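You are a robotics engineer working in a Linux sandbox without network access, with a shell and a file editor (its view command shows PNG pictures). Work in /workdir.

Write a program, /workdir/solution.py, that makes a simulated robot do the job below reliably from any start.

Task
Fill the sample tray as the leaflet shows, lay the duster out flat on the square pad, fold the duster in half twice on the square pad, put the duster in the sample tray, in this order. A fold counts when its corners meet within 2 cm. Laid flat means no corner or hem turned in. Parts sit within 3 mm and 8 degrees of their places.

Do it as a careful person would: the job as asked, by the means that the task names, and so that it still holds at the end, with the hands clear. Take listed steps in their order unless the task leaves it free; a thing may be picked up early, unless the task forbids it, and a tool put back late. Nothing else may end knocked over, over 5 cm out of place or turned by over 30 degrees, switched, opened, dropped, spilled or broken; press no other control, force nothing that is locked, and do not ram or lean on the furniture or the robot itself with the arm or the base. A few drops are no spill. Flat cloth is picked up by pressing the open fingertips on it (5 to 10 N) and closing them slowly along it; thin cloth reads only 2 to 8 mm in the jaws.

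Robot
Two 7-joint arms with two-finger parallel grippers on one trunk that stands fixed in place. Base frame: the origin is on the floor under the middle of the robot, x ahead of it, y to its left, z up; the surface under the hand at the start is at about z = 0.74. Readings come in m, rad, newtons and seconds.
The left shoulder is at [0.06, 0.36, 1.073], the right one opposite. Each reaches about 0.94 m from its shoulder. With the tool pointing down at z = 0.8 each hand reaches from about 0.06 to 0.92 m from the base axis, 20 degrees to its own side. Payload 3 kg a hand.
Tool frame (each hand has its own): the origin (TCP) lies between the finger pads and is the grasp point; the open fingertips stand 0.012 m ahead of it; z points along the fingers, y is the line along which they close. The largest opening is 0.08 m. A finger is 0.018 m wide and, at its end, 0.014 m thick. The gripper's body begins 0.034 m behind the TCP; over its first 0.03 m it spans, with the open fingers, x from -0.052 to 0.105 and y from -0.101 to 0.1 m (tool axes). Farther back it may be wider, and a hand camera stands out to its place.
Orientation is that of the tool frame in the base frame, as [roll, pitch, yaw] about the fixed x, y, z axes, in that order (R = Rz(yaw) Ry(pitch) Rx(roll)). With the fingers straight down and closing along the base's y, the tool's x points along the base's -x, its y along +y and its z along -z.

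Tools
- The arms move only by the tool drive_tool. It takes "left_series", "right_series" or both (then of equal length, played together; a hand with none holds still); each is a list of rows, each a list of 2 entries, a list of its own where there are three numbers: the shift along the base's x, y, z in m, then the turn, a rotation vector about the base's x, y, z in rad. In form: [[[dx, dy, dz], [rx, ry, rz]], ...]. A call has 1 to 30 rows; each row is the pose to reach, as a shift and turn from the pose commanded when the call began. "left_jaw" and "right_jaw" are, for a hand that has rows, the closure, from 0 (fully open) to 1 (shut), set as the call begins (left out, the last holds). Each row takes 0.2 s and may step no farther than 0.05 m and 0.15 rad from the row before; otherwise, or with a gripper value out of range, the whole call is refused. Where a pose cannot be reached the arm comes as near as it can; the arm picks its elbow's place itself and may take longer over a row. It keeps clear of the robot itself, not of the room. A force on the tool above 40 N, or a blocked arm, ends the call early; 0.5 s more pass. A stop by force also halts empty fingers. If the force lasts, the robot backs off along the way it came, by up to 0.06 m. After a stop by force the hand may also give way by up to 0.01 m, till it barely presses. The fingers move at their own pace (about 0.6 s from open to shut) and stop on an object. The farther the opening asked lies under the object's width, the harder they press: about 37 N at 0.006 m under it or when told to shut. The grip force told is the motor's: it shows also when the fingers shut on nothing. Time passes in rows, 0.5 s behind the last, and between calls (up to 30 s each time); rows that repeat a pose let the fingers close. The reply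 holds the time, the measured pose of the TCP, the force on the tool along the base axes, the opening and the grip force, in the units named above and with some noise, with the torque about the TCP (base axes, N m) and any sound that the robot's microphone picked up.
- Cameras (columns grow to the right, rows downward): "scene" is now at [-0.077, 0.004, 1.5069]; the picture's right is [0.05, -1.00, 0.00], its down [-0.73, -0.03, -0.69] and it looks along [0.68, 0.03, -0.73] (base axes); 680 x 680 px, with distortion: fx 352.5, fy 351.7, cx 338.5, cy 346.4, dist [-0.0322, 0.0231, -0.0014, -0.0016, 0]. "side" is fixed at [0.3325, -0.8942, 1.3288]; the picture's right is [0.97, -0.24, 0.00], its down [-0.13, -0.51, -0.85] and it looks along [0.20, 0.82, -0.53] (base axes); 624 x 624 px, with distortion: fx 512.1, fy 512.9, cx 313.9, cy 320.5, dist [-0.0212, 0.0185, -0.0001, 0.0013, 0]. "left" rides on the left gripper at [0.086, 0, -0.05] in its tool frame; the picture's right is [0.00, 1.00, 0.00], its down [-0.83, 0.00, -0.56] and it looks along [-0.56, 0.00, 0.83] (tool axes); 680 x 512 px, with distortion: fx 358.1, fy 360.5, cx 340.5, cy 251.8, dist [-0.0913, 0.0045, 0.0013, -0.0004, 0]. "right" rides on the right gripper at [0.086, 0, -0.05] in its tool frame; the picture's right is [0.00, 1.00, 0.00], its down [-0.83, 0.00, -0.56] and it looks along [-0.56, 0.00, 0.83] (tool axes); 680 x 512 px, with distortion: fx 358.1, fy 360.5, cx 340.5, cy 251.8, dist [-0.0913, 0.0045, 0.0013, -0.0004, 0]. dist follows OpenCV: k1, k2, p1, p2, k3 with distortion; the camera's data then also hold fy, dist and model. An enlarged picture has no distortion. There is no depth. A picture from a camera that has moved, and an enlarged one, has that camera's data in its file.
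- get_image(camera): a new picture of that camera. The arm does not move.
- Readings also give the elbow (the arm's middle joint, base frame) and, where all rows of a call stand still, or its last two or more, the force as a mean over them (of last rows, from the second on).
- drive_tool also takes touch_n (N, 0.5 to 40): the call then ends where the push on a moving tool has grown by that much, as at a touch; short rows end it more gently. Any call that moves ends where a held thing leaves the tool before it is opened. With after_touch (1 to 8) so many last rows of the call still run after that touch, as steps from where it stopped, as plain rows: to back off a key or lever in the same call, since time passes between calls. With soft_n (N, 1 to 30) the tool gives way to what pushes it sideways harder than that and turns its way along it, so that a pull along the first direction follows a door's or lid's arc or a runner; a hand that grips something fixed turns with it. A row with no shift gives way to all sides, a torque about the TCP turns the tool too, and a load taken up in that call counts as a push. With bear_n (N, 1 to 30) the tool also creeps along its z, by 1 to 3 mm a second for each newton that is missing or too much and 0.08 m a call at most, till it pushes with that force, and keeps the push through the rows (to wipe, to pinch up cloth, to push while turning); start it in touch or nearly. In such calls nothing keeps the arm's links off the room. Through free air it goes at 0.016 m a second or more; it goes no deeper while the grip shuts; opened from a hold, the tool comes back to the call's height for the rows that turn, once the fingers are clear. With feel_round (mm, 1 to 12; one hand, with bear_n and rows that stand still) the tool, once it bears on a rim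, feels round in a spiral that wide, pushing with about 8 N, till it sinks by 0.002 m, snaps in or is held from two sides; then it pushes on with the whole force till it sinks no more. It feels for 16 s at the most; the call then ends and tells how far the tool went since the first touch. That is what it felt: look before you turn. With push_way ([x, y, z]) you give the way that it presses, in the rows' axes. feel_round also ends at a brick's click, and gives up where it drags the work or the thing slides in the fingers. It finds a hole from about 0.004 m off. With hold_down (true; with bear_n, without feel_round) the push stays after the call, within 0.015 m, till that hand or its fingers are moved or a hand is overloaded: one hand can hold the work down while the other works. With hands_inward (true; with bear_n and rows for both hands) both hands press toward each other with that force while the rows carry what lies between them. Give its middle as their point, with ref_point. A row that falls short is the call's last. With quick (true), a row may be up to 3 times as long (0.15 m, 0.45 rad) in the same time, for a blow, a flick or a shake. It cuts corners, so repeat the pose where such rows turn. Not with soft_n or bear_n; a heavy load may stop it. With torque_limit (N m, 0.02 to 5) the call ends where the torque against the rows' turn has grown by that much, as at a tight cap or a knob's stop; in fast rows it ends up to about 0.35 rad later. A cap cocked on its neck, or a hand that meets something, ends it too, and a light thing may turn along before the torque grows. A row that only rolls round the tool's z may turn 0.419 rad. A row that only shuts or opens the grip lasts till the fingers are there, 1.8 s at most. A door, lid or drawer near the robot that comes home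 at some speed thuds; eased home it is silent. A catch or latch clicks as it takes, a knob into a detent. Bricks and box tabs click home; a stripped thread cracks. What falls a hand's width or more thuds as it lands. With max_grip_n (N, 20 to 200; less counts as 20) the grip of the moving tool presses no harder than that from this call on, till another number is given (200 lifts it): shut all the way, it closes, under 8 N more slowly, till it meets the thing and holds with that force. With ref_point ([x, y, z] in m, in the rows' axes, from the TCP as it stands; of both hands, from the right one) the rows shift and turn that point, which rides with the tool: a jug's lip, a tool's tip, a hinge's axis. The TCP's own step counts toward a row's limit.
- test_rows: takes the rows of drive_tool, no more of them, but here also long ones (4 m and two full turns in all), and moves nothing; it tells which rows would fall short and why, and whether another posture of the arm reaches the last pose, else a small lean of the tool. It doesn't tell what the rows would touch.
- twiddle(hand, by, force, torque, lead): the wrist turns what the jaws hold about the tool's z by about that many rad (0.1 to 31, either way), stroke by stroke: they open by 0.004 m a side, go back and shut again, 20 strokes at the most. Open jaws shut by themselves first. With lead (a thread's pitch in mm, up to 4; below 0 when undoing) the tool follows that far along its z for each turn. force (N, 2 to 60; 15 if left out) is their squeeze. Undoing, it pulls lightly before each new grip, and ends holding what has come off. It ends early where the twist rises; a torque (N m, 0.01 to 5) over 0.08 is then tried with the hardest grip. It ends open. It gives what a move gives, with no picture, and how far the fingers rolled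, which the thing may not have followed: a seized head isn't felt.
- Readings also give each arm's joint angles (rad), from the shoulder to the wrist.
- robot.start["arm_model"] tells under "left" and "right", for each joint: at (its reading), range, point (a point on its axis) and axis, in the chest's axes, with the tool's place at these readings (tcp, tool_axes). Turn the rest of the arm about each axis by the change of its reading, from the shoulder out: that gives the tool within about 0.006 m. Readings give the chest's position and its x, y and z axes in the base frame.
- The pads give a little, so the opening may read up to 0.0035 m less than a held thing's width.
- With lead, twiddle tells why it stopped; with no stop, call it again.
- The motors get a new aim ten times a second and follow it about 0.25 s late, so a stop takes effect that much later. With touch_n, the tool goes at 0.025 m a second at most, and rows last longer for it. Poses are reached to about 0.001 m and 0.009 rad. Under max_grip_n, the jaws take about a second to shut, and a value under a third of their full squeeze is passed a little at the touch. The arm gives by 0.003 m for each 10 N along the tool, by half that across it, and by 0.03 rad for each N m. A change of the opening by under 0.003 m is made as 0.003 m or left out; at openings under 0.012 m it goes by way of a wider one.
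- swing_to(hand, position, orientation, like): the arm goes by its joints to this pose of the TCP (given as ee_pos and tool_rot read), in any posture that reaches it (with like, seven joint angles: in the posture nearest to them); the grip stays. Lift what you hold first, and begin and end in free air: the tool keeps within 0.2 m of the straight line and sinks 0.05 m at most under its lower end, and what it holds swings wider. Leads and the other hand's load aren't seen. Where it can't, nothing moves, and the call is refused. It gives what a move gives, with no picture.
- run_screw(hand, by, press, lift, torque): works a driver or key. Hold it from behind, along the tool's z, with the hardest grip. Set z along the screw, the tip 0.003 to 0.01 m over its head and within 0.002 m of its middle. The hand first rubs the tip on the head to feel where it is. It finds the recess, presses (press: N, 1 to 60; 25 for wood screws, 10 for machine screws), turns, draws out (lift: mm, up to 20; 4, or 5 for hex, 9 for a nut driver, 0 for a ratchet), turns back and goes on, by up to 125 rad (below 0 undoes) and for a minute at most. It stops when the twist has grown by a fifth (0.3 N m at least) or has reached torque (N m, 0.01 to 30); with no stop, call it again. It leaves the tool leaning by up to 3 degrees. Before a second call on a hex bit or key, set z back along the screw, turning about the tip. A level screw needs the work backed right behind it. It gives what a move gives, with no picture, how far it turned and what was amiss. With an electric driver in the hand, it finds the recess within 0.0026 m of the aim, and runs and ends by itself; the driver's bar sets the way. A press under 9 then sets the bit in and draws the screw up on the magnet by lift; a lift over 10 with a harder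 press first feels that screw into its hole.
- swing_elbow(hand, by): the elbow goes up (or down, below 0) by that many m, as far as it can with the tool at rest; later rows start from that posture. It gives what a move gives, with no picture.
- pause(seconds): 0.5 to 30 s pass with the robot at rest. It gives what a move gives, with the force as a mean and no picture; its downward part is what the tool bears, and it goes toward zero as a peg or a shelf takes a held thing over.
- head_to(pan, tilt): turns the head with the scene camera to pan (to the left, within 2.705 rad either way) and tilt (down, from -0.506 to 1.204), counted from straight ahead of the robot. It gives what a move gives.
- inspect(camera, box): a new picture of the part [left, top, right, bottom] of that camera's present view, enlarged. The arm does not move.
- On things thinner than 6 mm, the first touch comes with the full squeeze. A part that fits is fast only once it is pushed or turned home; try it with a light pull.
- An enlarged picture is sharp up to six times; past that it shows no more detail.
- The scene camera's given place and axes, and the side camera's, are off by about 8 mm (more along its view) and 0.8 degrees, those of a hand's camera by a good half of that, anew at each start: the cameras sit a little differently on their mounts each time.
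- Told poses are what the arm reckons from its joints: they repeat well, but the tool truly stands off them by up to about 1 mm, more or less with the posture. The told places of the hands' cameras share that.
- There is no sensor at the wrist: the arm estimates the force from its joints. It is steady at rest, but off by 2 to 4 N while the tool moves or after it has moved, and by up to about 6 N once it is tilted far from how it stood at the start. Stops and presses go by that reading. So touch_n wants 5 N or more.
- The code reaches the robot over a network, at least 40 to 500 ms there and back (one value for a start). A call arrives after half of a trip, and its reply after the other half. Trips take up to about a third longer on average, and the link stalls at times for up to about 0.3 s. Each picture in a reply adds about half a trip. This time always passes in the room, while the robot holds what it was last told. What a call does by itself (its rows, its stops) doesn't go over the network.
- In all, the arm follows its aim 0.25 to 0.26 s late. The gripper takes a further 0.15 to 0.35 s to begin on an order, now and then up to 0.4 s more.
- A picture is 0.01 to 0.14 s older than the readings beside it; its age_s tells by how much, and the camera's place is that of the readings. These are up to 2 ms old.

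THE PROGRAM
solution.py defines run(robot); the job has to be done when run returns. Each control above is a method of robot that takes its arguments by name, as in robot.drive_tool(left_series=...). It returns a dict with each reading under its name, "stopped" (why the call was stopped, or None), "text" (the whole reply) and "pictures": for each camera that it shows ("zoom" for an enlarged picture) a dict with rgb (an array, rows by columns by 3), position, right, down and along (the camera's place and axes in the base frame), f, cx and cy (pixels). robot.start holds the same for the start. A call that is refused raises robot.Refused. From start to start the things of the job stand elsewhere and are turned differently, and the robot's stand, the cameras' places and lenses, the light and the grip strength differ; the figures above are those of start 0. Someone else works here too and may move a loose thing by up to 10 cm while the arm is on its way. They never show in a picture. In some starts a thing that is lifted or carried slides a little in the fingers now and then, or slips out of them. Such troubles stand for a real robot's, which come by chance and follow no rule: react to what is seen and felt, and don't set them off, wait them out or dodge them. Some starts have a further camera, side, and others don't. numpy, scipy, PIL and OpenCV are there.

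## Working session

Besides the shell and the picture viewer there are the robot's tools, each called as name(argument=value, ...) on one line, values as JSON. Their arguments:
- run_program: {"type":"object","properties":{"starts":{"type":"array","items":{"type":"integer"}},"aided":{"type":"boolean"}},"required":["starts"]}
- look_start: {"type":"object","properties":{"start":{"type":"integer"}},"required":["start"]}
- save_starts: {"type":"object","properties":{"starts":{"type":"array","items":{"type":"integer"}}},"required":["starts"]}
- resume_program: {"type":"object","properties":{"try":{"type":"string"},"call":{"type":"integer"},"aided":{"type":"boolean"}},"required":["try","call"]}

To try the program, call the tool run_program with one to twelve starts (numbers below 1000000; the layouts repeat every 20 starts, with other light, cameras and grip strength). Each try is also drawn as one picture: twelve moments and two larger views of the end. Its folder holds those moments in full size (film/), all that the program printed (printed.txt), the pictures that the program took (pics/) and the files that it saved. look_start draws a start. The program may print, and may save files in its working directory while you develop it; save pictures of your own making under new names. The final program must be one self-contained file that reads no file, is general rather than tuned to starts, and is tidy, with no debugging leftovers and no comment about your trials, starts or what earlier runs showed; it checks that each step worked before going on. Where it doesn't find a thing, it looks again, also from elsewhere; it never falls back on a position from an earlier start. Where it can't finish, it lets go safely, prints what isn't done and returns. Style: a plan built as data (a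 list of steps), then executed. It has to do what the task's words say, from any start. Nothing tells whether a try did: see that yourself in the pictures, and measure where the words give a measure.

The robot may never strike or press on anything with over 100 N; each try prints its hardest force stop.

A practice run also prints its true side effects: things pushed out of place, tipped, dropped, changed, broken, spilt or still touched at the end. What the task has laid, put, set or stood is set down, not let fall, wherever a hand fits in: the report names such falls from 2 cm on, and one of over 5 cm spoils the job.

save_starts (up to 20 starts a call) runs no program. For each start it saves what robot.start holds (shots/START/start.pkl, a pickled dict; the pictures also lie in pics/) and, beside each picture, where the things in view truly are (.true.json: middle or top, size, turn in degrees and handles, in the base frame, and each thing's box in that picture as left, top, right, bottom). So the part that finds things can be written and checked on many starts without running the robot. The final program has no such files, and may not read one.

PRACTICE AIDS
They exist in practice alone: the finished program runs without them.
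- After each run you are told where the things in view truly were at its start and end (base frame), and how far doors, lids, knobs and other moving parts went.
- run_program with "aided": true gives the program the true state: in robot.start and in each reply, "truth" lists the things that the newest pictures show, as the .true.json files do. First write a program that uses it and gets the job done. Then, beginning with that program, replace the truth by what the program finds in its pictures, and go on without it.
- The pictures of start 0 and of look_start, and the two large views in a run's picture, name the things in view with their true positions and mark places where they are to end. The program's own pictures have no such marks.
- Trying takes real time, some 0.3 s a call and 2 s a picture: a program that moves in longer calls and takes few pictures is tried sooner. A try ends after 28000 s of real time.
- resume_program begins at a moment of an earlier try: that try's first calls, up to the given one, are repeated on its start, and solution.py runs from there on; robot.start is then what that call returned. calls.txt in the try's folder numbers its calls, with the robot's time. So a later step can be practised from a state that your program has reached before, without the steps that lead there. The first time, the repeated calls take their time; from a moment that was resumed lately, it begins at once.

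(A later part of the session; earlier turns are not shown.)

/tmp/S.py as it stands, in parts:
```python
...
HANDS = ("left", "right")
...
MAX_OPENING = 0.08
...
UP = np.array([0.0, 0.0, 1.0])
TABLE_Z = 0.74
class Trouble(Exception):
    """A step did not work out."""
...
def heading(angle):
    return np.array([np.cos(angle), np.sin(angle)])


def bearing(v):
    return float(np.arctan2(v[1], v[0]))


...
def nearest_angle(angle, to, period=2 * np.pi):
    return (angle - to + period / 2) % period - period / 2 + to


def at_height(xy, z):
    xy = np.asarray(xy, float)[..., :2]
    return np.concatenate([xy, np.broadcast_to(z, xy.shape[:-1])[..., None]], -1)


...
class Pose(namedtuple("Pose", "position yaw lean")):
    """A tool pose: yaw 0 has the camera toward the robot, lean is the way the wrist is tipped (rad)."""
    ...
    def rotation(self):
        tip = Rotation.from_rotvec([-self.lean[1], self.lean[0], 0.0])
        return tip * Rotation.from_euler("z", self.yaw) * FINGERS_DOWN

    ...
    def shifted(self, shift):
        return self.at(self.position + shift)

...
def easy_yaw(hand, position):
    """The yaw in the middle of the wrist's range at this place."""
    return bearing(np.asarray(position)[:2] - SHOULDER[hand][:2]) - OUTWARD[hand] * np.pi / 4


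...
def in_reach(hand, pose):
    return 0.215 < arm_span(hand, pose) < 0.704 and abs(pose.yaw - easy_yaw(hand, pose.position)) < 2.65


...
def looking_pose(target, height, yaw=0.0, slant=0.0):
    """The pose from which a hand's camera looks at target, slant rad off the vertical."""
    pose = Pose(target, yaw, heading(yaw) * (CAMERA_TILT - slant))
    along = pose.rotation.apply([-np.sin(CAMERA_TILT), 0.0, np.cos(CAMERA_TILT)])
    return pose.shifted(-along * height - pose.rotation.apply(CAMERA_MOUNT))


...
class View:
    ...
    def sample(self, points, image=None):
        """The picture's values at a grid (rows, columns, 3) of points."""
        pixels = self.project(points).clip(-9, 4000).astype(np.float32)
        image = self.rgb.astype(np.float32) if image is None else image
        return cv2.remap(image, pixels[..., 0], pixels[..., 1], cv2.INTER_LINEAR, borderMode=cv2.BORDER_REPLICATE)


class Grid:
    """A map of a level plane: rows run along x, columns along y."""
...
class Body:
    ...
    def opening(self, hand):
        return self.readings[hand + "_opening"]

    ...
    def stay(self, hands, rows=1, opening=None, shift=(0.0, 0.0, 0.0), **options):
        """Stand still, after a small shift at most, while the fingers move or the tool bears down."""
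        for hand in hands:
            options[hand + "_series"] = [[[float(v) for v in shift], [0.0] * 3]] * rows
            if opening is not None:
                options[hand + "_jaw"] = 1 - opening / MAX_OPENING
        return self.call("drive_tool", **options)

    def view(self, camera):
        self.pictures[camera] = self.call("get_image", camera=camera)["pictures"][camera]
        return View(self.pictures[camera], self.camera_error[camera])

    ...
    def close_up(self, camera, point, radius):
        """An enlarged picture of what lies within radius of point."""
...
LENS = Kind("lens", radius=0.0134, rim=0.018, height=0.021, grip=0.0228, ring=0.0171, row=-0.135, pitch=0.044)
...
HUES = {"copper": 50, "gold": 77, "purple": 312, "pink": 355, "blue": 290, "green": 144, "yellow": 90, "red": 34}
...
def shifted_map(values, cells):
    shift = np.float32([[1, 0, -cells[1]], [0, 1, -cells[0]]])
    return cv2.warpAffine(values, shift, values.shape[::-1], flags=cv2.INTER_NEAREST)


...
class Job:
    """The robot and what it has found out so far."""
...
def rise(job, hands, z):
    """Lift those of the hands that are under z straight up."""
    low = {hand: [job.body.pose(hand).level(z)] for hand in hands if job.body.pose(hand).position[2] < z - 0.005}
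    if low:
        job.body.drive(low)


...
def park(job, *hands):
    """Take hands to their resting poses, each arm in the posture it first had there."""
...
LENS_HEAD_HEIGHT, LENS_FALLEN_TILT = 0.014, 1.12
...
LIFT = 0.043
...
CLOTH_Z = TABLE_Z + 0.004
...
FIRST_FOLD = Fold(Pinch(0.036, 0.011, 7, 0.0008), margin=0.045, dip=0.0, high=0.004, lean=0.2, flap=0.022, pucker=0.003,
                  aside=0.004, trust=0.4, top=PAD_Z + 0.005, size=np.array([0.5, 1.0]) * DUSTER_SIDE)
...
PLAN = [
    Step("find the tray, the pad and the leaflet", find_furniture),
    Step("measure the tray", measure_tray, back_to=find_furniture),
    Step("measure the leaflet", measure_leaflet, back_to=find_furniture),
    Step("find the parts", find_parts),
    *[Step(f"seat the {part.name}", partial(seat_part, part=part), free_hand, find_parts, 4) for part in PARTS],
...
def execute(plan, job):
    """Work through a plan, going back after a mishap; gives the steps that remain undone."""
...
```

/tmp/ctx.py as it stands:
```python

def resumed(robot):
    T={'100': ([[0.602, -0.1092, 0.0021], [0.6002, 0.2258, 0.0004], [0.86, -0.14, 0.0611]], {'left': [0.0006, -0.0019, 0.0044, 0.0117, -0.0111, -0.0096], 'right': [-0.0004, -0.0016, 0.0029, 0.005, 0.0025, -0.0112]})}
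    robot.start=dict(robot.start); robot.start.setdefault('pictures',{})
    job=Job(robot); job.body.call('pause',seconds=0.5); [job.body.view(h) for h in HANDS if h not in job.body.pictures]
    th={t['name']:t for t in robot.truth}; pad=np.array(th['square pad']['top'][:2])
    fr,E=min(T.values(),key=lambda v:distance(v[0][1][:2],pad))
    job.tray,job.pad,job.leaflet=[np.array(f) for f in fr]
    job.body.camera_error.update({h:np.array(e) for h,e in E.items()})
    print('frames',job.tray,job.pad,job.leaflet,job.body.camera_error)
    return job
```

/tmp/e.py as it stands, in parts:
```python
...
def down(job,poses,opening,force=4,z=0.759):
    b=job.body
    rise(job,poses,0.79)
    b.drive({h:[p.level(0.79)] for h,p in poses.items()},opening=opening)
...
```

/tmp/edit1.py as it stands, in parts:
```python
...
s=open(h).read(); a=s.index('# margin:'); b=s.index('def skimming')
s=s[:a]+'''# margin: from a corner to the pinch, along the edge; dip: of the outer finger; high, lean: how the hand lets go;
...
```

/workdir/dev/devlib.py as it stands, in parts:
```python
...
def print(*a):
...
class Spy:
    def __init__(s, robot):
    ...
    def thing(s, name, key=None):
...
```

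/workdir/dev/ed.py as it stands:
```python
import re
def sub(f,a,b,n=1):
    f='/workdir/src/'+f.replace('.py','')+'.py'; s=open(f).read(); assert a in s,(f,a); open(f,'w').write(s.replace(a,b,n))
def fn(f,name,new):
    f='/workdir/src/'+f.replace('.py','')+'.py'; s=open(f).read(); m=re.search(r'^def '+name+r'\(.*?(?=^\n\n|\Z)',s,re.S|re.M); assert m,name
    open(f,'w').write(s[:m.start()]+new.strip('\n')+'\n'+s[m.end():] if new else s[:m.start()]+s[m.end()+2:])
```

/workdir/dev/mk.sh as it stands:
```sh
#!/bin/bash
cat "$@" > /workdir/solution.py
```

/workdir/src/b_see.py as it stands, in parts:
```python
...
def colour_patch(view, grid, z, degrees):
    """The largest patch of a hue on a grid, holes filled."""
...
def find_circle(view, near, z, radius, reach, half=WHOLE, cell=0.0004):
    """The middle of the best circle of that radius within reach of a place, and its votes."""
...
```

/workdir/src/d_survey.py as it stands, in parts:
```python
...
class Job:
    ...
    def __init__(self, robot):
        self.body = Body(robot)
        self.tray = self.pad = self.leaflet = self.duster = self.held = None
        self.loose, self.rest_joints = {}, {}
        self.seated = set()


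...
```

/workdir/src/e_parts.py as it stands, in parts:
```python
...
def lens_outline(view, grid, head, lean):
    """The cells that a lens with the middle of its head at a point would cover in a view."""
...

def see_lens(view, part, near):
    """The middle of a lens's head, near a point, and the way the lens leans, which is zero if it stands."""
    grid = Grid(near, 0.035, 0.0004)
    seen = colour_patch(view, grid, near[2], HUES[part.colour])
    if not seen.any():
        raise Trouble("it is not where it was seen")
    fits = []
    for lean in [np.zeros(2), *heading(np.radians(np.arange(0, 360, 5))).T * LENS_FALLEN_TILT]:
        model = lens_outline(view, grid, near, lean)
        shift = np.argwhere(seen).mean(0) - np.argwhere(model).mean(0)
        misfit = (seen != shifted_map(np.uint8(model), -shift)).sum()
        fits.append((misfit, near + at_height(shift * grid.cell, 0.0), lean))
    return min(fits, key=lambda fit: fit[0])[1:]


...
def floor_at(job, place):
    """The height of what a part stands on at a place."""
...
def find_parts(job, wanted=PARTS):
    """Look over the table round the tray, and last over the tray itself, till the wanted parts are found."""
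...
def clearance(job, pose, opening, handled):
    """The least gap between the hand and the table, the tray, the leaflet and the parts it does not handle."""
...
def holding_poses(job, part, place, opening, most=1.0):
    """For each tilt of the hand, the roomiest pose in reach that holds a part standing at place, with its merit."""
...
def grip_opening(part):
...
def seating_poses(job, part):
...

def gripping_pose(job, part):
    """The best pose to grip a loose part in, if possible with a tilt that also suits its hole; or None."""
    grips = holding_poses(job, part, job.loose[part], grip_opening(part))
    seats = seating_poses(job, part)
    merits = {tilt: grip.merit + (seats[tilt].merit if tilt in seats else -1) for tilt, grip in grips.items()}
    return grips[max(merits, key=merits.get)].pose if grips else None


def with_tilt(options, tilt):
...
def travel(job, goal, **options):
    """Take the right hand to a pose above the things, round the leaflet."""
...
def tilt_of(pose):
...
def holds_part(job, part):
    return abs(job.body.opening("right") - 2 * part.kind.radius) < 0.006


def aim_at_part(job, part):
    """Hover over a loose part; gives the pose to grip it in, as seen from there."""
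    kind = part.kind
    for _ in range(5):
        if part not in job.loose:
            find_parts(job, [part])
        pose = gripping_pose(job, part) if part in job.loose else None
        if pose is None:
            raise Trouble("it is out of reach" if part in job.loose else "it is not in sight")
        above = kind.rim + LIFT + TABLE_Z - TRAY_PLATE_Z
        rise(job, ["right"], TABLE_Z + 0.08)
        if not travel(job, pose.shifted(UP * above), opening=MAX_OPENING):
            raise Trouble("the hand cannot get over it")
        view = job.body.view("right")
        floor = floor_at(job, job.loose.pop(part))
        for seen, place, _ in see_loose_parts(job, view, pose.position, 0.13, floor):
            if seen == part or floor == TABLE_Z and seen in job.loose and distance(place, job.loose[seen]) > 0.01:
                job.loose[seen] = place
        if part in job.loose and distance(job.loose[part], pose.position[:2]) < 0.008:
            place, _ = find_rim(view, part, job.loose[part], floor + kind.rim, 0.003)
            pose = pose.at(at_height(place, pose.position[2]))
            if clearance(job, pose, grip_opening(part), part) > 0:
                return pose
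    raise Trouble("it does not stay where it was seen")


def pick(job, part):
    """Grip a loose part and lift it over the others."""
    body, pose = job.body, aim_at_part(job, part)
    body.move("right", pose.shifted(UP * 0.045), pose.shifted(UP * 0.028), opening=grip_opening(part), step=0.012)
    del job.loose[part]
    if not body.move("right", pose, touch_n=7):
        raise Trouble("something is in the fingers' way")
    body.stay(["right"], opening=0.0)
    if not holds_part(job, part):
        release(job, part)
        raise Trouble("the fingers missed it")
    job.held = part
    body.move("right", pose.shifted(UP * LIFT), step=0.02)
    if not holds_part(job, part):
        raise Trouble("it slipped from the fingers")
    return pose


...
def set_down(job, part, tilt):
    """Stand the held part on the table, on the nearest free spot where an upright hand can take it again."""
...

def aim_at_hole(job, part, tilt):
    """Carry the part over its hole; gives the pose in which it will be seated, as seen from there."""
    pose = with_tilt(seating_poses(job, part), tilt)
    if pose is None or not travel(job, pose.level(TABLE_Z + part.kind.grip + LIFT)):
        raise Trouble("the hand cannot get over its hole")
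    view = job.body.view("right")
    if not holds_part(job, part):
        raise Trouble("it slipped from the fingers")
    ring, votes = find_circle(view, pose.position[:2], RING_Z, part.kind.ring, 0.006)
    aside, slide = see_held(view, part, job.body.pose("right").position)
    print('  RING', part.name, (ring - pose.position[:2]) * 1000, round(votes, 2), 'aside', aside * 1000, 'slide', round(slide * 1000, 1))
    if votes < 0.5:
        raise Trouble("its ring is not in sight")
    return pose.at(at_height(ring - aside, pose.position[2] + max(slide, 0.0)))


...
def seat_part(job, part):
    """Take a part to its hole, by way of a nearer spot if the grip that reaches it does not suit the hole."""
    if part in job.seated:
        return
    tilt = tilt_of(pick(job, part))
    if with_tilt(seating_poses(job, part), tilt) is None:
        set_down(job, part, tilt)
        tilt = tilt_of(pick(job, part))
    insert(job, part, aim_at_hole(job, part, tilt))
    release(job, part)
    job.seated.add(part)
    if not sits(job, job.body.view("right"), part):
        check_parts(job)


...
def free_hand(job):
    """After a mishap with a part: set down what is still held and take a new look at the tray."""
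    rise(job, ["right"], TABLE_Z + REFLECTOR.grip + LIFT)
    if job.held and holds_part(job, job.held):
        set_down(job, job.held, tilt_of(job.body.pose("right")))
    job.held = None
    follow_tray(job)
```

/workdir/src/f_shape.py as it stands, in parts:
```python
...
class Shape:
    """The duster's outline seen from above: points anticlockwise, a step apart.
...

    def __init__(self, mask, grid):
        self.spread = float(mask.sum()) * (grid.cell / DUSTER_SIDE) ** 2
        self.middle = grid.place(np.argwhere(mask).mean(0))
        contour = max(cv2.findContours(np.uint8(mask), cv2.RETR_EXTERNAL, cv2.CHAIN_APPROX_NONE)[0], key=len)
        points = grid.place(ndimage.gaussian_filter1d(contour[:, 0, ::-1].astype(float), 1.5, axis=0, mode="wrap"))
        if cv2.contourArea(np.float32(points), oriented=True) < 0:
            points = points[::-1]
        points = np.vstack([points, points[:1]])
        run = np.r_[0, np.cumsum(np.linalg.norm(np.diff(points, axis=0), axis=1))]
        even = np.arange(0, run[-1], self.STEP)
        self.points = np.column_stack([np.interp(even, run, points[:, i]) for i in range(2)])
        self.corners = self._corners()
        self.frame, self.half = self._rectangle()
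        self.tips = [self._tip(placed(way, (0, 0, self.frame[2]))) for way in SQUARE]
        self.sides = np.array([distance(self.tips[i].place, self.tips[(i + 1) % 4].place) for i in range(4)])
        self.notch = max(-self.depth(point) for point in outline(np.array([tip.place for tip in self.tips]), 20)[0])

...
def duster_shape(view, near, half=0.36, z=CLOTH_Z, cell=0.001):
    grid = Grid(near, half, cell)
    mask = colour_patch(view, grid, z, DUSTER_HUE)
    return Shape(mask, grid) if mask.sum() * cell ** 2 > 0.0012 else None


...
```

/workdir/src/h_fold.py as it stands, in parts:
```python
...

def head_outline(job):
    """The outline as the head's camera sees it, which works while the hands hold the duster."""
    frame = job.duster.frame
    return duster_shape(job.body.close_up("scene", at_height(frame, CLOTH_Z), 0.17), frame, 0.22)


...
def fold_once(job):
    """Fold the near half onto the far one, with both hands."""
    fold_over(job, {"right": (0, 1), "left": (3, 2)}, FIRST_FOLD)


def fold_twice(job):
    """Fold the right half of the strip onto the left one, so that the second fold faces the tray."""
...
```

```bash
cd /workdir/dev; cat > /tmp/e3.py <<'EOF'
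from ed import *
fn('e_parts','see_lens','''def see_fallen_lens(view, part, near):
    """The middle of the head of a lens that lies on its side near a point, and the way it leans; None if it stands."""
    if find_circle(view, near[:2], near[2] - LENS_HEAD_HEIGHT + LENS.rim, LENS.radius, 0.012)[1] > 0.78:
        return None
    grid = Grid(near, 0.035, 0.0004)
    seen = colour_patch(view, grid, near[2], HUES[part.colour])
    if not seen.any():
        raise Trouble("it is not where it was seen")
    fits = []
    for lean in [np.zeros(2), *heading(np.radians(np.arange(0, 360, 5))).T * LENS_FALLEN_TILT]:
        model = lens_outline(view, grid, near, lean)
        shift = np.argwhere(seen).mean(0) - np.argwhere(model).mean(0)
        misfit = (seen != shifted_map(np.uint8(model), -shift)).sum()
        fits.append((misfit, near + at_height(shift * grid.cell, 0.0), lean))
    _, head, lean = min(fits, key=lambda fit: fit[0])
    return (head, lean) if lean.any() else None
''')
sub('e_parts','2 * part.kind.radius) < 0.006','2 * part.kind.radius) < 0.004')
sub('e_parts','''def aim_at_part(job, part):''','''def place_of(job, part):
    if part not in job.loose:
        find_parts(job, [part])
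    if part not in job.loose:
        raise Trouble("it is not in sight")
    return job.loose[part]


def aim_at_part(job, part):''')
sub('e_parts','''        if part not in job.loose:
            find_parts(job, [part])
        pose = gripping_pose(job, part) if part in job.loose else None
        if pose is None:
            raise Trouble("it is out of reach" if part in job.loose else "it is not in sight")
''','''        pose = gripping_pose(job, part, place_of(job, part))
        if pose is None:
            raise Trouble("it is out of reach")
''')
sub('e_parts','def gripping_pose(job, part):','def gripping_pose(job, part, place):')
sub('e_parts','holding_poses(job, part, job.loose[part], grip_opening(part))','holding_poses(job, part, place, grip_opening(part))')
sub('e_parts','''def pick(job, part):
    """Grip a loose part and lift it over the others."""
    body, pose = job.body, aim_at_part(job, part)
''','''def pick(job, part, pose):
    """Grip a loose part and lift it over the others; gives the hand's tilt."""
    body = job.body
''')
sub('e_parts','''    del job.loose[part]
    if not body.move''','''    del job.loose[part]
    job.handled.add(part)
    if not body.move''')
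sub('e_parts','''        raise Trouble("it slipped from the fingers")
    return pose
''','''        raise Trouble("it slipped from the fingers")
    return tilt_of(pose)
''')
sub('e_parts','''    tilt = tilt_of(pick(job, part))
    if with_tilt(seating_poses(job, part), tilt) is None:
        set_down(job, part, tilt)
        tilt = tilt_of(pick(job, part))
''','''    if part.kind == LENS and part in job.handled:
        stand_up(job, part)
    tilt = pick(job, part, aim_at_part(job, part))
    if with_tilt(seating_poses(job, part), tilt) is None:
        set_down(job, part, tilt)
        tilt = pick(job, part, aim_at_part(job, part))
''')
sub('e_parts','''def aim_at_hole(job, part, tilt):''','''def turning_grip(job, part, head, lean):
    """The best pose to grip a fallen lens across its rim, and the hand's tilt at which the lens will stand."""
    options = []
    for side, standing in product((1, -1), np.arange(-8, 17) * 0.05):
        yaw, tilt = nearest_angle(bearing(lean * side), easy_yaw("right", head)), standing + side * 0.9
        pose = Pose(head, yaw, heading(yaw) * tilt)
        pose = pose.shifted(pose.rotation.apply(UP * -0.007))
        gap = clearance(job, pose, grip_opening(part), part)
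        if gap > 0 and in_reach("right", pose) and in_reach("right", pose.shifted(UP * LIFT)):
            options.append((min(gap, 0.004) - 0.003 * abs(tilt), pose, standing))
    if not options:
        raise Trouble("it lies on its side where the hand cannot turn it")
    return max(options, key=lambda option: option[0])[1:]


def stand_up(job, part):
    """Look straight down at a lens that may have fallen over, and if it has, turn it upright and set it down."""
    for _ in range(3):
        place = place_of(job, part)
        near = at_height(place, floor_at(job, place) + LENS_HEAD_HEIGHT)
        rise(job, ["right"], TABLE_Z + 0.08)
        travel(job, looking_pose(near, 0.24, 0.0, 0.1), opening=MAX_OPENING)
        fallen = see_fallen_lens(job.body.close_up("right", near, 0.05), part, near)
        print('  NOTE fallen', fallen)
        if fallen is None:
            return
        pose, standing = turning_grip(job, part, *fallen)
        if not travel(job, pose.shifted(UP * (LIFT + 0.01))):
            raise Trouble("the hand cannot get over it")
        pick(job, part, pose)
        set_down(job, part, standing)
    raise Trouble("it does not stand upright")


def aim_at_hole(job, part, tilt):''')
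sub('e_parts','if job.held and holds_part(job, job.held):','if job.held and job.body.opening("right") > 0.015:')
sub('d_survey','self.seated = set()','self.handled, self.seated = set(), set()')
EOF
PYTHONPATH=. python /tmp/e3.py; grep -n "view\b" ../src/f_shape.py | head -30; cat e11.py xlib.py ctx.py
```

```text
10:def clear_of_fingers(view, points, margin=6):
12:    column, row = np.moveaxis(view.project(points) / view.size, -1, 0)
13:    return view.shows(points, margin) & ((row < FINGERS_ROW) | ((column > FINGERS_GAP[0]) & (column < FINGERS_GAP[1])))
99:def duster_shape(view, near, half=0.36, z=CLOTH_Z, cell=0.001):
101:    mask = colour_patch(view, grid, z, DUSTER_HUE)
110:        shape = duster_shape(job.body.view("scene"), WORK_MIDDLE + [0, 0.2], WORK_HALF, cell=0.003)
118:    view, pose = job.body.view(hand), job.body.pose(hand)
121:    share = max(has_hue(view, points, DUSTER_HUE).mean() for points in tips)
160:            view = job.body.view(camera)
161:            shape = duster_shape(view, near)
163:                if clear_of_fingers(view, at_height(shape.points, CLOTH_Z)).all():
@dev
def run(robot):
    job=Job(robot); undone=execute(PLAN[:16],job); print('NOTE undone',[s.name for s in undone]); park(job,*HANDS)
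def steps(job,*fs):
    for f in fs:
        print('STEP',f.__name__)
        try: f(job)
        except Trouble as t: print('TROUBLE',t); lay_aside(job)
import sys,re
T={}
for r in sys.argv[1:]:
  L=open(f'/workdir/runs/{r}/log.txt').read().split('\n')
  for l in L:
    if l.startswith('frames'):
        fr=[[float(x) for x in v.split()] for v in re.findall(r"\[([^\]]*)\]",l)[:3]]
        E={h:[float(x) for x in v.split(',')] for h,v in re.findall(r"'(left|right)': array\(\[([^\]]*)\]",l)}
        T[r.split('start')[1]]=(fr,E); break
print(f'''
def resumed(robot):
    T={T}
    robot.start=dict(robot.start); robot.start.setdefault('pictures',{{}})
    job=Job(robot); job.body.call('pause',seconds=0.5); [job.body.view(h) for h in HANDS if h not in job.body.pictures]
    th={{t['name']:t for t in robot.truth}}; pad=np.array(th['square pad']['top'][:2])
    fr,E=min(T.values(),key=lambda v:distance(v[0][1][:2],pad))
    job.tray,job.pad,job.leaflet=[np.array(f) for f in fr]
    job.body.camera_error.update({{h:np.array(e) for h,e in E.items()}})
    print('frames',job.tray,job.pad,job.leaflet,job.body.camera_error)
    return job
''')
```

```bash
cd /workdir/dev; cat > /tmp/e4.py <<'EOF'
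from ed import *
sub('f_shape','''    def __init__(self, mask, grid):
''','''    def __init__(self, view, mask, grid):
        self.view, self.mask, self.grid = view, mask, grid
''')
sub('f_shape','Shape(mask, grid) if','Shape(view, mask, grid) if')
sub('h_fold','''def head_outline(job):''','''def dog_eared(shape, tips):
    """Whether a corner that is turned in shows as an edge inside the outline, near one of these tips."""
    points = shape.grid.points(CLOTH_Z)
    slope = ndimage.gaussian_gradient_magnitude(np.log(shape.view.sample(points).sum(-1) + 10), 1.5)
    deep = ndimage.distance_transform_edt(shape.mask) * shape.grid.cell > 0.018
    near = np.min([np.linalg.norm(points[..., :2] - tip.place, axis=-1) for tip in tips], 0) < 0.075
    print('  NOTE ear', np.sort(slope[deep & near])[-40].round(3))
    return np.count_nonzero(slope[deep & near] > 0.024) >= 40


def head_outline(job):''')
sub('h_fold','''"left": (3, 2)}, FIRST_FOLD)
''','''"left": (3, 2)}, FIRST_FOLD)
    if dog_eared(job.duster, job.duster.tips[1:3]):
        raise Trouble("a corner is turned in")
''')
EOF
PYTHONPATH=. python /tmp/e4.py; cat > e18.py <<'EOF'
_pick=pick; _dropped=set()
def pick(job,part,pose):
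    tilt=_pick(job,part,pose)
    if part not in _dropped:
        _dropped.add(part); job.body.stay(['right'],3,opening=2*part.kind.radius+0.004); job.body.stay(['right'],3,opening=0.0); job.body.view('right')
        t=job.body.robot.thing(part.name.replace('copper','brown').replace(' ',' sample '))
        print('  DROP',part.name,t and (t['tilt'],t['yaw'],t['centre'])); raise Trouble('dropped')
    return tilt
@dev
def run(robot):
    job=Job(robot); undone=execute(PLAN[:4]+PLAN[9:16],job); print('NOTE undone',[s.name for s in undone]); park(job,*HANDS)
EOF
cd ..; dev/mk.sh src/*.py dev/devlib.py dev/e18.py; python -c "import solution"
```

```text
(no output)
```

run_program(starts=[51,55,44,43,50], aided=true)

```text
start 51: the program ran to its end; ended at 276 s after 157 calls; force stops 0; side effects: none; picture: runs/067_start51/film.png
truly, at the start (base frame, m): gold sample reflector middle [0.49, -0.545, 0.754], turned 99.0 degrees; white sample reflector middle [0.678, -0.72, 0.754], turned 157.0 degrees; silver sample reflector middle [0.561, -0.74, 0.754], turned 34.0 degrees; brown sample reflector middle [0.769, -0.7, 0.754], turned -94.0 degrees; black sample reflector middle [0.641, -0.634, 0.754], turned -49.0 degrees; blue sample lens middle [0.528, -0.605, 0.751], turned 145.0 degrees; pink sample lens middle [0.433, -0.588, 0.751], turned 96.0 degrees; red sample lens middle [0.449, -0.643, 0.751], turned 15.0 degrees; purple sample lens middle [0.622, -0.568, 0.751], turned 154.0 degrees; yellow sample lens middle [0.7, -0.64, 0.751], turned -108.0 degrees; green sample lens middle [0.455, -0.699, 0.751], turned -101.0 degrees; duster middle [0.574, 0.249, 0.753], its own corners [[0.523, 0.324, 0.741], [0.504, 0.244, 0.741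], [0.651, 0.176, 0.741], [0.681, 0.311, 0.741]], 39% lying open; square pad top [0.6, -0.025, 0.742], turned -90.0 degrees; sample tray top [0.667, -0.36, 0.745], turned -90.0 degrees
truly, at the end (base frame, m): gold sample reflector middle [0.49, -0.545, 0.754], turned 99.0 degrees; white sample reflector middle [0.678, -0.72, 0.754], turned 157.0 degrees; silver sample reflector middle [0.561, -0.74, 0.754], turned 34.0 degrees; brown sample reflector middle [0.769, -0.7, 0.754], turned -94.0 degrees; black sample reflector middle [0.641, -0.634, 0.754], turned -49.0 degrees; blue sample lens middle [0.528, -0.605, 0.751], turned 145.0 degrees; pink sample lens middle [0.433, -0.588, 0.751], turned 96.0 degrees; red sample lens middle [0.449, -0.643, 0.751], turned 15.0 degrees; purple sample lens middle [0.559, -0.532, 0.751], turned -135.0 degrees; yellow sample lens middle [0.7, -0.64, 0.751], turned -108.0 degrees; green sample lens middle [0.455, -0.699, 0.751], turned -101.0 degrees; duster middle [0.574, 0.249, 0.753], its own corners [[0.523, 0.324, 0.741], [0.504, 0.244, 0.741], [0.651, 0.176, 0.741], [0.681, 0.311, 0.741]], 39% lying open; square pad top [0.6, -0.025, 0.742], turned -90.0 degrees; sample tray top [0.667, -0.36, 0.745], turned -90.0 degrees; strap box middle [0.4, 0.705, 0.751], turned -95.0 degrees; red tub middle [0.4, 0.792, 0.758], turned -90.0 degrees

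start 55: the program ran to its end; ended at 326 s after 236 calls; force stops 0; side effects: none; picture: runs/067_start55/film.png
truly, at the start (base frame, m): gold sample reflector middle [0.305, -0.511, 0.754], turned -112.0 degrees; white sample reflector middle [0.658, -0.481, 0.754], turned 69.0 degrees; silver sample reflector middle [0.303, -0.367, 0.754], turned -156.0 degrees; brown sample reflector middle [0.47, -0.422, 0.754], turned 136.0 degrees; black sample reflector middle [0.552, -0.384, 0.754], turned -141.0 degrees; blue sample lens middle [0.472, -0.504, 0.751], turned 141.0 degrees; pink sample lens middle [0.666, -0.418, 0.751], turned -154.0 degrees; red sample lens middle [0.387, -0.391, 0.751], turned 149.0 degrees; purple sample lens middle [0.447, -0.331, 0.751], turned 2.0 degrees; yellow sample lens middle [0.296, -0.426, 0.751], turned -89.0 degrees; green sample lens middle [0.539, -0.485, 0.751], turned 77.0 degrees; duster middle [0.515, 0.45, 0.754], its own corners [[0.459, 0.517, 0.741], [0.453, 0.434, 0.741], [0.586, 0.379, 0.742], [0.603, 0.549, 0.741]], 40% lying open; square pad top [0.45, 0.175, 0.742], turned -90.0 degrees; sample tray top [0.517, -0.16, 0.745], turned -90.0 degrees; sample tray leaflet middle [0.8, -0.211, 0.873], turned -90.0 degrees; sample tray middle [0.45, -0.16, 0.754], turned -90.0 degrees
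truly, at the end (base frame, m): gold sample reflector middle [0.305, -0.511, 0.754], turned -112.0 degrees; white sample reflector middle [0.658, -0.481, 0.754], turned 69.0 degrees; silver sample reflector middle [0.303, -0.367, 0.754], turned -156.0 degrees; brown sample reflector middle [0.47, -0.422, 0.754], turned 136.0 degrees; black sample reflector middle [0.552, -0.384, 0.754], turned -141.0 degrees; blue sample lens middle [0.315, -0.181, 0.756], turned 141.0 degrees; pink sample lens middle [0.316, -0.226, 0.756], turned -78.0 degrees; red sample lens middle [0.315, -0.05, 0.756], turned 149.0 degrees; purple sample lens middle [0.315, -0.27, 0.756], turned -43.0 degrees; yellow sample lens middle [0.315, -0.095, 0.756], turned -135.0 degrees; green sample lens middle [0.314, -0.137, 0.756], turned 76.0 degrees; duster middle [0.515, 0.45, 0.754], its own corners [[0.459, 0.517, 0.741], [0.453, 0.434, 0.741], [0.586, 0.379, 0.742], [0.603, 0.549, 0.741]], 40% lying open; square pad top [0.45, 0.175, 0.742], turned -90.0 degrees; sample tray top [0.517, -0.16, 0.745], turned -90.0 degrees; folded blue t-shirt middle [0.498, 0.823, 0.769], turned -89.0 degrees; folded blue t-shirt middle [0.505, 0.826, 0.749], turned -91.0 degrees

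start 44: the program ran to its end; ended at 376 s after 244 calls; force stops 0; side effects: none; picture: runs/067_start44/film.png
truly, at the start (base frame, m): gold sample reflector middle [0.468, -0.597, 0.754], turned 18.0 degrees; white sample reflector middle [0.519, -0.444, 0.754], turned 56.0 degrees; silver sample reflector middle [0.601, -0.529, 0.754], turned -172.0 degrees; brown sample reflector middle [0.811, -0.596, 0.754], turned -89.0 degrees; black sample reflector middle [0.678, -0.451, 0.754], turned 96.0 degrees; blue sample lens middle [0.601, -0.454, 0.751], turned -30.0 degrees; pink sample lens middle [0.587, -0.636, 0.751], turned -44.0 degrees; red sample lens middle [0.666, -0.517, 0.751], turned -114.0 degrees; purple sample lens middle [0.804, -0.455, 0.751], turned -56.0 degrees; yellow sample lens middle [0.758, -0.506, 0.751], turned -74.0 degrees; green sample lens middle [0.744, -0.442, 0.751], turned 13.0 degrees; duster middle [0.691, 0.379, 0.756], its own corners [[0.671, 0.45, 0.741], [0.63, 0.378, 0.741], [0.721, 0.273, 0.741], [0.817, 0.391, 0.741]], 30% lying open; square pad top [0.6, 0.075, 0.742], turned -90.0 degrees; sample tray top [0.667, -0.26, 0.745], turned -90.0 degrees; sample tray middle [0.6, -0.26, 0.754], turned -90.0 degrees
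truly, at the end (base frame, m): gold sample reflector middle [0.468, -0.597, 0.754], turned 18.0 degrees; white sample reflector middle [0.519, -0.444, 0.754], turned 56.0 degrees; silver sample reflector middle [0.601, -0.529, 0.754], turned -172.0 degrees; brown sample reflector middle [0.811, -0.596, 0.754], turned -89.0 degrees; black sample reflector middle [0.678, -0.451, 0.754], turned 96.0 degrees; blue sample lens middle [0.465, -0.283, 0.756], turned 46.0 degrees; pink sample lens middle [0.465, -0.325, 0.756], turned -45.0 degrees; red sample lens middle [0.465, -0.15, 0.756], turned -113.0 degrees; purple sample lens middle [0.465, -0.371, 0.756], turned -14.0 degrees; yellow sample lens middle [0.465, -0.195, 0.756], turned -76.0 degrees; green sample lens middle [0.464, -0.239, 0.756], turned 15.0 degrees; duster middle [0.691, 0.379, 0.756], its own corners [[0.671, 0.45, 0.741], [0.63, 0.378, 0.741], [0.721, 0.273, 0.741], [0.817, 0.391, 0.741]], 30% lying open; square pad top [0.6, 0.075, 0.742], turned -90.0 degrees; sample tray top [0.667, -0.26, 0.745], turned -90.0 degrees; strap box middle [0.4, 0.805, 0.751], turned -95.0 degrees; folded blue t-shirt middle [0.648, 0.723, 0.769], turned -89.0 degrees

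start 43: the program ran to its end; ended at 367 s after 233 calls; force stops 0; side effects: none; picture: runs/067_start43/film.png
truly, at the start (base frame, m): gold sample reflector middle [0.486, -0.447, 0.754], turned -140.0 degrees; white sample reflector middle [0.514, -0.619, 0.754], turned 155.0 degrees; silver sample reflector middle [0.61, -0.456, 0.754], turned 102.0 degrees; brown sample reflector middle [0.707, -0.509, 0.754], turned -25.0 degrees; black sample reflector middle [0.908, -0.576, 0.754], turned -153.0 degrees; blue sample lens middle [0.523, -0.508, 0.751], turned -23.0 degrees; pink sample lens middle [0.554, -0.45, 0.751], turned -90.0 degrees; red sample lens middle [0.431, -0.515, 0.751], turned -137.0 degrees; purple sample lens middle [0.615, -0.526, 0.751], turned -101.0 degrees; yellow sample lens middle [0.789, -0.503, 0.751], turned 169.0 degrees; green sample lens middle [0.634, -0.589, 0.751], turned 126.0 degrees; duster middle [0.604, 0.394, 0.754], its own corners [[0.561, 0.469, 0.741], [0.535, 0.389, 0.741], [0.667, 0.304, 0.741], [0.645, 0.385, 0.759]], 34% lying open; square pad top [0.6, 0.075, 0.742], turned -90.0 degrees; sample tray top [0.667, -0.26, 0.745], turned -90.0 degrees; sample tray middle [0.6, -0.26, 0.754], turned -90.0 degrees
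truly, at the end (base frame, m): gold sample reflector middle [0.486, -0.447, 0.754], turned -140.0 degrees; white sample reflector middle [0.514, -0.619, 0.754], turned 155.0 degrees; silver sample reflector middle [0.61, -0.456, 0.754], turned 102.0 degrees; brown sample reflector middle [0.707, -0.509, 0.754], turned -25.0 degrees; black sample reflector middle [0.908, -0.576, 0.754], turned -153.0 degrees; blue sample lens middle [0.466, -0.282, 0.756], turned -22.0 degrees; pink sample lens middle [0.465, -0.326, 0.756], turned -90.0 degrees; red sample lens middle [0.464, -0.15, 0.756], turned -136.0 degrees; purple sample lens middle [0.465, -0.371, 0.756], turned -103.0 degrees; yellow sample lens middle [0.465, -0.194, 0.756], turned 168.0 degrees; green sample lens middle [0.465, -0.238, 0.756], turned 126.0 degrees; duster middle [0.604, 0.394, 0.754], its own corners [[0.561, 0.469, 0.741], [0.535, 0.389, 0.741], [0.667, 0.304, 0.741], [0.645, 0.385, 0.759]], 34% lying open; square pad top [0.6, 0.075, 0.742], turned -90.0 degrees; sample tray top [0.667, -0.26, 0.745], turned -90.0 degrees; strap box middle [0.4, 0.805, 0.751], turned -95.0 degrees; folded blue t-shirt middle [0.648, 0.723, 0.769], turned -89.0 degrees

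start 50: the program ran to its end; ended at 383 s after 239 calls; force stops 0; side effects: none; picture: runs/067_start50/film.png
truly, at the start (base frame, m): gold sample reflector middle [0.471, -0.571, 0.754], turned 68.0 degrees; white sample reflector middle [0.452, -0.386, 0.754], turned -6.0 degrees; silver sample reflector middle [0.486, -0.483, 0.754], turned -15.0 degrees; brown sample reflector middle [0.573, -0.569, 0.754], turned -80.0 degrees; black sample reflector middle [0.526, -0.41, 0.754], turned 75.0 degrees; blue sample lens middle [0.393, -0.5, 0.751], turned -168.0 degrees; pink sample lens middle [0.712, -0.486, 0.751], turned -154.0 degrees; red sample lens middle [0.284, -0.575, 0.751], turned 152.0 degrees; purple sample lens middle [0.621, -0.484, 0.751], turned -177.0 degrees; yellow sample lens middle [0.309, -0.458, 0.751], turned -21.0 degrees; green sample lens middle [0.378, -0.438, 0.751], turned 17.0 degrees; duster middle [0.503, 0.403, 0.757], its own corners [[0.461, 0.494, 0.741], [0.445, 0.395, 0.741], [0.584, 0.317, 0.741], [0.595, 0.478, 0.741]], 35% lying open; square pad top [0.45, 0.125, 0.742], turned -90.0 degrees; sample tray top [0.517, -0.21, 0.745], turned -90.0 degrees; sample tray middle [0.45, -0.21, 0.754], turned -90.0 degrees; sample tray leaflet middle [0.782, -0.198, 0.873], turned -101.0 degrees
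truly, at the end (base frame, m): gold sample reflector middle [0.471, -0.571, 0.754], turned 68.0 degrees; white sample reflector middle [0.452, -0.386, 0.754], turned -6.0 degrees; silver sample reflector middle [0.486, -0.483, 0.754], turned -15.0 degrees; brown sample reflector middle [0.573, -0.569, 0.754], turned -80.0 degrees; black sample reflector middle [0.526, -0.41, 0.754], turned 75.0 degrees; blue sample lens middle [0.315, -0.232, 0.756], turned 180.0 degrees; pink sample lens middle [0.316, -0.276, 0.756], turned 178.0 degrees; red sample lens middle [0.315, -0.1, 0.756], turned 151.0 degrees; purple sample lens middle [0.316, -0.32, 0.756], turned 124.0 degrees; yellow sample lens middle [0.315, -0.143, 0.756], turned -66.0 degrees; green sample lens middle [0.314, -0.189, 0.756], turned 15.0 degrees; duster middle [0.503, 0.403, 0.757], its own corners [[0.461, 0.494, 0.741], [0.445, 0.395, 0.741], [0.584, 0.317, 0.741], [0.595, 0.478, 0.741]], 35% lying open; square pad top [0.45, 0.125, 0.742], turned -90.0 degrees; sample tray top [0.517, -0.21, 0.745], turned -90.0 degrees; folded blue t-shirt middle [0.498, 0.773, 0.769], turned -89.0 degrees; folded blue t-shirt middle [0.505, 0.776, 0.749], turned -91.0 degrees
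```

```bash
cd /workdir; for s in 51 55 44 43 50; do echo == $s; grep "DROP\|NOTE fallen\|Could\|undone\|Trace\|Error" runs/067_start$s/log.txt | grep -v "dropped\." | cut -c1-150; done; grep -n "" runs/067_start51/log.txt | sed -n 26,90p | cut -c1-170
```

```text
== 51
  DROP purple lens (64, 135.0, [0.607, -0.572, 0.752])
  NOTE fallen (array([ 0.6069, -0.5742,  0.754 ]), array([ 0.792, -0.792]))
  NOTE fallen (array([ 0.598 , -0.5814,  0.754 ]), array([ 0.9175, -0.6424]))
  NOTE fallen None
Could not seat the purple lens: the fingers missed it.
  NOTE fallen None
Could not seat the purple lens: the fingers missed it.
  NOTE fallen None
Could not seat the purple lens: it does not go into its hole.
NOTE undone ['seat the purple lens', 'seat the pink lens', 'seat the blue lens', 'seat the green lens', 'seat the yellow lens', 'seat the red lens', '
== 55
  DROP purple lens (0, 2.0, [0.446, -0.332, 0.751])
  NOTE fallen None
  DROP pink lens (0, -153.0, [0.665, -0.418, 0.751])
  NOTE fallen None
  DROP blue lens (0, 141.0, [0.471, -0.505, 0.751])
  NOTE fallen None
  DROP green lens (0, 76.0, [0.538, -0.484, 0.751])
  NOTE fallen None
  DROP yellow lens (0, -90.0, [0.296, -0.425, 0.751])
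  NOTE fallen None
  DROP red lens (0, 149.0, [0.386, -0.392, 0.751])
  NOTE fallen None
NOTE undone []
== 44
  DROP purple lens (0, -59.0, [0.803, -0.455, 0.751])
  NOTE fallen None
  DROP pink lens (0, -46.0, [0.587, -0.636, 0.751])
  NOTE fallen None
  DROP blue lens (64, -53.0, [0.586, -0.453, 0.752])
  NOTE fallen (array([ 0.5826, -0.4513,  0.754 ]), array([-1.12,  0.  ]))
  NOTE fallen None
  DROP green lens (0, 15.0, [0.743, -0.442, 0.751])
  NOTE fallen None
  DROP yellow lens (0, -76.0, [0.757, -0.505, 0.751])
  NOTE fallen None
  DROP red lens (0, -112.0, [0.665, -0.517, 0.751])
  NOTE fallen None
NOTE undone []
== 43
  DROP purple lens (0, -102.0, [0.613, -0.526, 0.751])
  NOTE fallen None
  DROP pink lens (0, -90.0, [0.552, -0.45, 0.751])
  NOTE fallen None
  DROP blue lens (0, -22.0, [0.522, -0.508, 0.751])
  NOTE fallen None
  DROP green lens (0, 126.0, [0.633, -0.589, 0.751])
  NOTE fallen None
  DROP yellow lens (0, 169.0, [0.788, -0.503, 0.751])
  NOTE fallen None
  DROP red lens (0, -136.0, [0.43, -0.515, 0.751])
  NOTE fallen None
NOTE undone []
== 50
  DROP purple lens (0, -177.0, [0.622, -0.485, 0.751])
  NOTE fallen None
  DROP pink lens (0, -152.0, [0.714, -0.486, 0.751])
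  NOTE fallen None
  DROP blue lens (0, -167.0, [0.394, -0.5, 0.751])
  NOTE fallen None
  DROP green lens (0, 15.0, [0.378, -0.437, 0.751])
  NOTE fallen None
  DROP yellow lens (0, -21.0, [0.309, -0.458, 0.751])
  NOTE fallen None
  DROP red lens (0, 151.0, [0.285, -0.575, 0.751])
  NOTE fallen None
NOTE undone []
26:   [21] t=41.6 get_image {'camera': 'right'}
27:   [22] t=43.6 drive_tool {'right_jaw': 0.515} Rx3 [0.6197, -0.5679, 0.7902] F[-0.4, 0.2, 1.5] o=0.0387/0.1
28:   [23] t=45.6 drive_tool {'touch_n': 7} Rx1 [0.6212, -0.5677, 0.7635] F[-1.0, -0.7, 1.0] o=0.0387/0.1
29:   [24] t=47.3 drive_tool {'right_jaw': 1.0} Rx1 [0.6212, -0.5679, 0.7639] F[-0.5, -0.6, 1.0] o=0.026/20.6
30:   [25] t=48.7 drive_tool {} Rx3 [0.6204, -0.5668, 0.8045] F[1.0, 0.4, -0.4] o=0.026/20.8
31:   [26] t=50.5 drive_tool {'right_jaw': 0.615} Rx3 [0.6202, -0.5667, 0.8054] F[1.4, 0.3, -0.2] o=0.031/0.0
32:   [27] t=52.4 drive_tool {'right_jaw': 1.0} Rx3 [0.6202, -0.5667, 0.8055] F[1.5, 0.4, -0.4] o=0.0/16.8
33:   [28] t=52.4 get_image {'camera': 'right'}
34:  DROP purple lens (64, 135.0, [0.607, -0.572, 0.752])
35:Could not seat the purple lens: dropped.
36:   [29] t=54.2 drive_tool {} Rx2 [0.6201, -0.5671, 0.8594] F[0.8, -0.9, -0.3] o=0.0/16.7
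37:   [30] t=57.8 drive_tool {'right_jaw': 0.0} Rx14 [0.4897, -0.36, 0.9282] F[1.2, -1.1, -0.5] o=0.08/0.1
38:   [31] t=57.8 get_image {'camera': 'right'}
39:  NOTE tray [ 0.5986 -0.3597  0.0017] [(0.1, 0.97), (0.1, 0.98), (0.4, 0.86), (0.0, 0.99), (0.0, 0.97), (0.0, 0.98), (0.2, 0.98), (0.1, 0.98), (0.1, 0.98), (0.1, 0.99)
40:STEP find the parts 31
41:   [32] t=60.8 drive_tool {'right_jaw': 0.0} Rx7 [0.5091, -0.6396, 0.955] F[-0.1, -1.4, 0.0] o=0.08/0.0
42:   [33] t=60.8 get_image {'camera': 'right'}
43:   [34] t=63.6 drive_tool {'right_jaw': 0.0} Rx5 [0.698, -0.6496, 0.9543] F[0.0, -0.8, 0.2] o=0.08/0.1
44:   [35] t=63.6 get_image {'camera': 'right'}
45:   [36] t=66.4 drive_tool {'right_jaw': 0.0} Rx5 [0.7852, -0.4782, 0.977] F[-0.2, 0.4, -0.3] o=0.08/0.1
46:   [37] t=66.4 get_image {'camera': 'right'}
47:STEP seat the purple lens 37
48:   [38] t=69.9 drive_tool {'right_jaw': 0.0} Rx5 [0.634, -0.5745, 0.9083] F[-0.2, 0.3, -0.5] o=0.08/0.1
49:   [39] t=69.9 inspect {'camera': 'right', 'box': [235, 168, 438, 320]}
50:  NOTE fallen (array([ 0.6069, -0.5742,  0.754 ]), array([ 0.792, -0.792]))
51:   [40] t=76.2 drive_tool {} Rx20 [0.6061, -0.5756, 0.8141] F[0.8, -0.7, 1.1] o=0.08/0.1
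52:   [41] t=77.7 drive_tool {'right_jaw': 0.515} Rx3 [0.6079, -0.5746, 0.7887] F[-0.4, -1.2, 1.0] o=0.0387/0.1
53:   [42] t=79.7 drive_tool {'touch_n': 7} Rx1 [0.6072, -0.5748, 0.7612] F[-1.4, -0.6, 0.3] o=0.0387/0.0
54:   [43] t=81.2 drive_tool {'right_jaw': 1.0} Rx1 [0.6071, -0.575, 0.7612] F[-1.3, -0.6, 0.4] o=0.026/21.2
55:   [44] t=82.6 drive_tool {} Rx3 [0.6074, -0.5748, 0.8036] F[-1.4, 0.1, -0.3] o=0.026/21.5
56:   [45] t=86.2 drive_tool {} Rx12 [0.5986, -0.5802, 0.8059] F[0.6, 1.2, -0.6] o=0.026/20.7
57:   [46] t=88.9 drive_tool {'touch_n': 5} Rx2 [0.5991, -0.5785, 0.7606] F[-0.5, -0.6, 0.3] o=0.0254/21.3
58:   [47] t=90.3 drive_tool {'right_jaw': 0.577} Rx1 [0.599, -0.5793, 0.7607] F[-0.6, -0.8, -0.3] o=0.0344/0.1
59:   [48] t=91.8 drive_tool {} Rx3 [0.5994, -0.5791, 0.804] F[0.2, -0.4, -0.9] o=0.0344/0.1
60:   [49] t=92.9 drive_tool {} Rx1 [0.5996, -0.5791, 0.8198] F[0.6, -1.0, -1.0] o=0.0344/0.0
61:   [50] t=96.5 drive_tool {'right_jaw': 0.0} Rx13 [0.6269, -0.5797, 0.9074] F[1.2, -2.3, -1.3] o=0.08/0.1
62:   [51] t=96.5 inspect {'camera': 'right', 'box': [235, 169, 439, 323]}
63:  NOTE fallen (array([ 0.598 , -0.5814,  0.754 ]), array([ 0.9175, -0.6424]))
64:   [52] t=102.7 drive_tool {} Rx22 [0.5983, -0.5816, 0.8148] F[1.2, -0.8, -0.1] o=0.08/0.0
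65:   [53] t=104.1 drive_tool {'right_jaw': 0.515} Rx3 [0.5984, -0.5822, 0.7882] F[-0.7, -0.7, 0.6] o=0.0394/0.0
66:   [54] t=106.0 drive_tool {'touch_n': 7} Rx1 [0.5982, -0.5817, 0.761] F[0.2, -1.4, 1.3] o=0.0394/0.1
67:   [55] t=107.5 drive_tool {'right_jaw': 1.0} Rx1 [0.5985, -0.5817, 0.7611] F[-0.2, -1.4, 1.0] o=0.026/20.8
68:   [56] t=109.0 drive_tool {} Rx3 [0.5983, -0.5821, 0.8044] F[0.6, -0.5, 0.8] o=0.026/20.7
69:   [57] t=112.7 drive_tool {} Rx13 [0.5993, -0.5797, 0.805] F[0.1, -0.6, 0.0] o=0.026/21.1
70:   [58] t=115.4 drive_tool {'touch_n': 5} Rx1 [0.5992, -0.5786, 0.7614] F[0.9, -1.2, -0.4] o=0.026/20.7
71:   [59] t=116.9 drive_tool {'right_jaw': 0.577} Rx1 [0.5991, -0.5789, 0.7615] F[1.0, -1.1, -0.5] o=0.0341/0.0
72:   [60] t=118.4 drive_tool {} Rx3 [0.5987, -0.5795, 0.8039] F[-0.5, -0.9, -1.6] o=0.0341/0.1
73:   [61] t=119.5 drive_tool {} Rx1 [0.5989, -0.5793, 0.8202] F[-0.8, -1.4, -2.2] o=0.0341/0.1
74:   [62] t=123.0 drive_tool {'right_jaw': 0.0} Rx13 [0.627, -0.5799, 0.9087] F[0.2, -1.0, -0.1] o=0.08/0.1
75:   [63] t=123.0 inspect {'camera': 'right', 'box': [236, 170, 438, 323]}
76:  NOTE fallen None
77:   [64] t=127.6 drive_tool {'right_jaw': 0.0} Rx14 [0.5986, -0.58, 0.811] F[-1.0, -1.1, 1.9] o=0.08/0.2
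78:   [65] t=127.6 get_image {'camera': 'right'}
79:   [66] t=130.2 drive_tool {'right_jaw': 0.515} Rx3 [0.5969, -0.5843, 0.7909] F[-0.1, -0.3, 0.8] o=0.0391/0.1
80:   [67] t=132.2 drive_tool {'touch_n': 7} Rx1 [0.5958, -0.5857, 0.763] F[0.9, -1.1, 0.8] o=0.0391/0.1
81:   [68] t=133.7 drive_tool {'right_jaw': 1.0} Rx1 [0.5961, -0.5858, 0.7648] F[0.6, -1.3, 4.1] o=0.0167/21.0
82:   [69] t=135.2 drive_tool {'right_jaw': 0.577} Rx1 [0.596, -0.5857, 0.7626] F[0.7, -0.5, 1.0] o=0.0338/0.0
83:   [70] t=136.7 drive_tool {} Rx3 [0.5962, -0.5859, 0.8061] F[0.6, -1.0, -0.4] o=0.0338/0.0
84:Could not seat the purple lens: the fingers missed it.
85:   [71] t=138.0 drive_tool {} Rx2 [0.596, -0.5858, 0.86] F[0.2, -0.4, -1.3] o=0.0338/0.1
86:   [72] t=141.8 drive_tool {'right_jaw': 0.0} Rx14 [0.4896, -0.3593, 0.9275] F[0.8, -0.6, -0.4] o=0.08/0.2
87:   [73] t=141.8 get_image {'camera': 'right'}
88:  NOTE tray [ 0.5986 -0.3597  0.0014] [(0.1, 0.97), (0.1, 0.98), (0.4, 0.85), (0.1, 0.99), (0.0, 0.97), (0.1, 0.98), (0.2, 0.98), (0.1, 0.98), (0.1, 0.98), (0.1, 0.99)
89:STEP find the parts 73
90:   [74] t=145.7 drive_tool {'right_jaw': 0.0} Rx7 [0.5101, -0.6393, 0.9558] F[-0.4, -1.6, -0.7] o=0.08/0.0
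```

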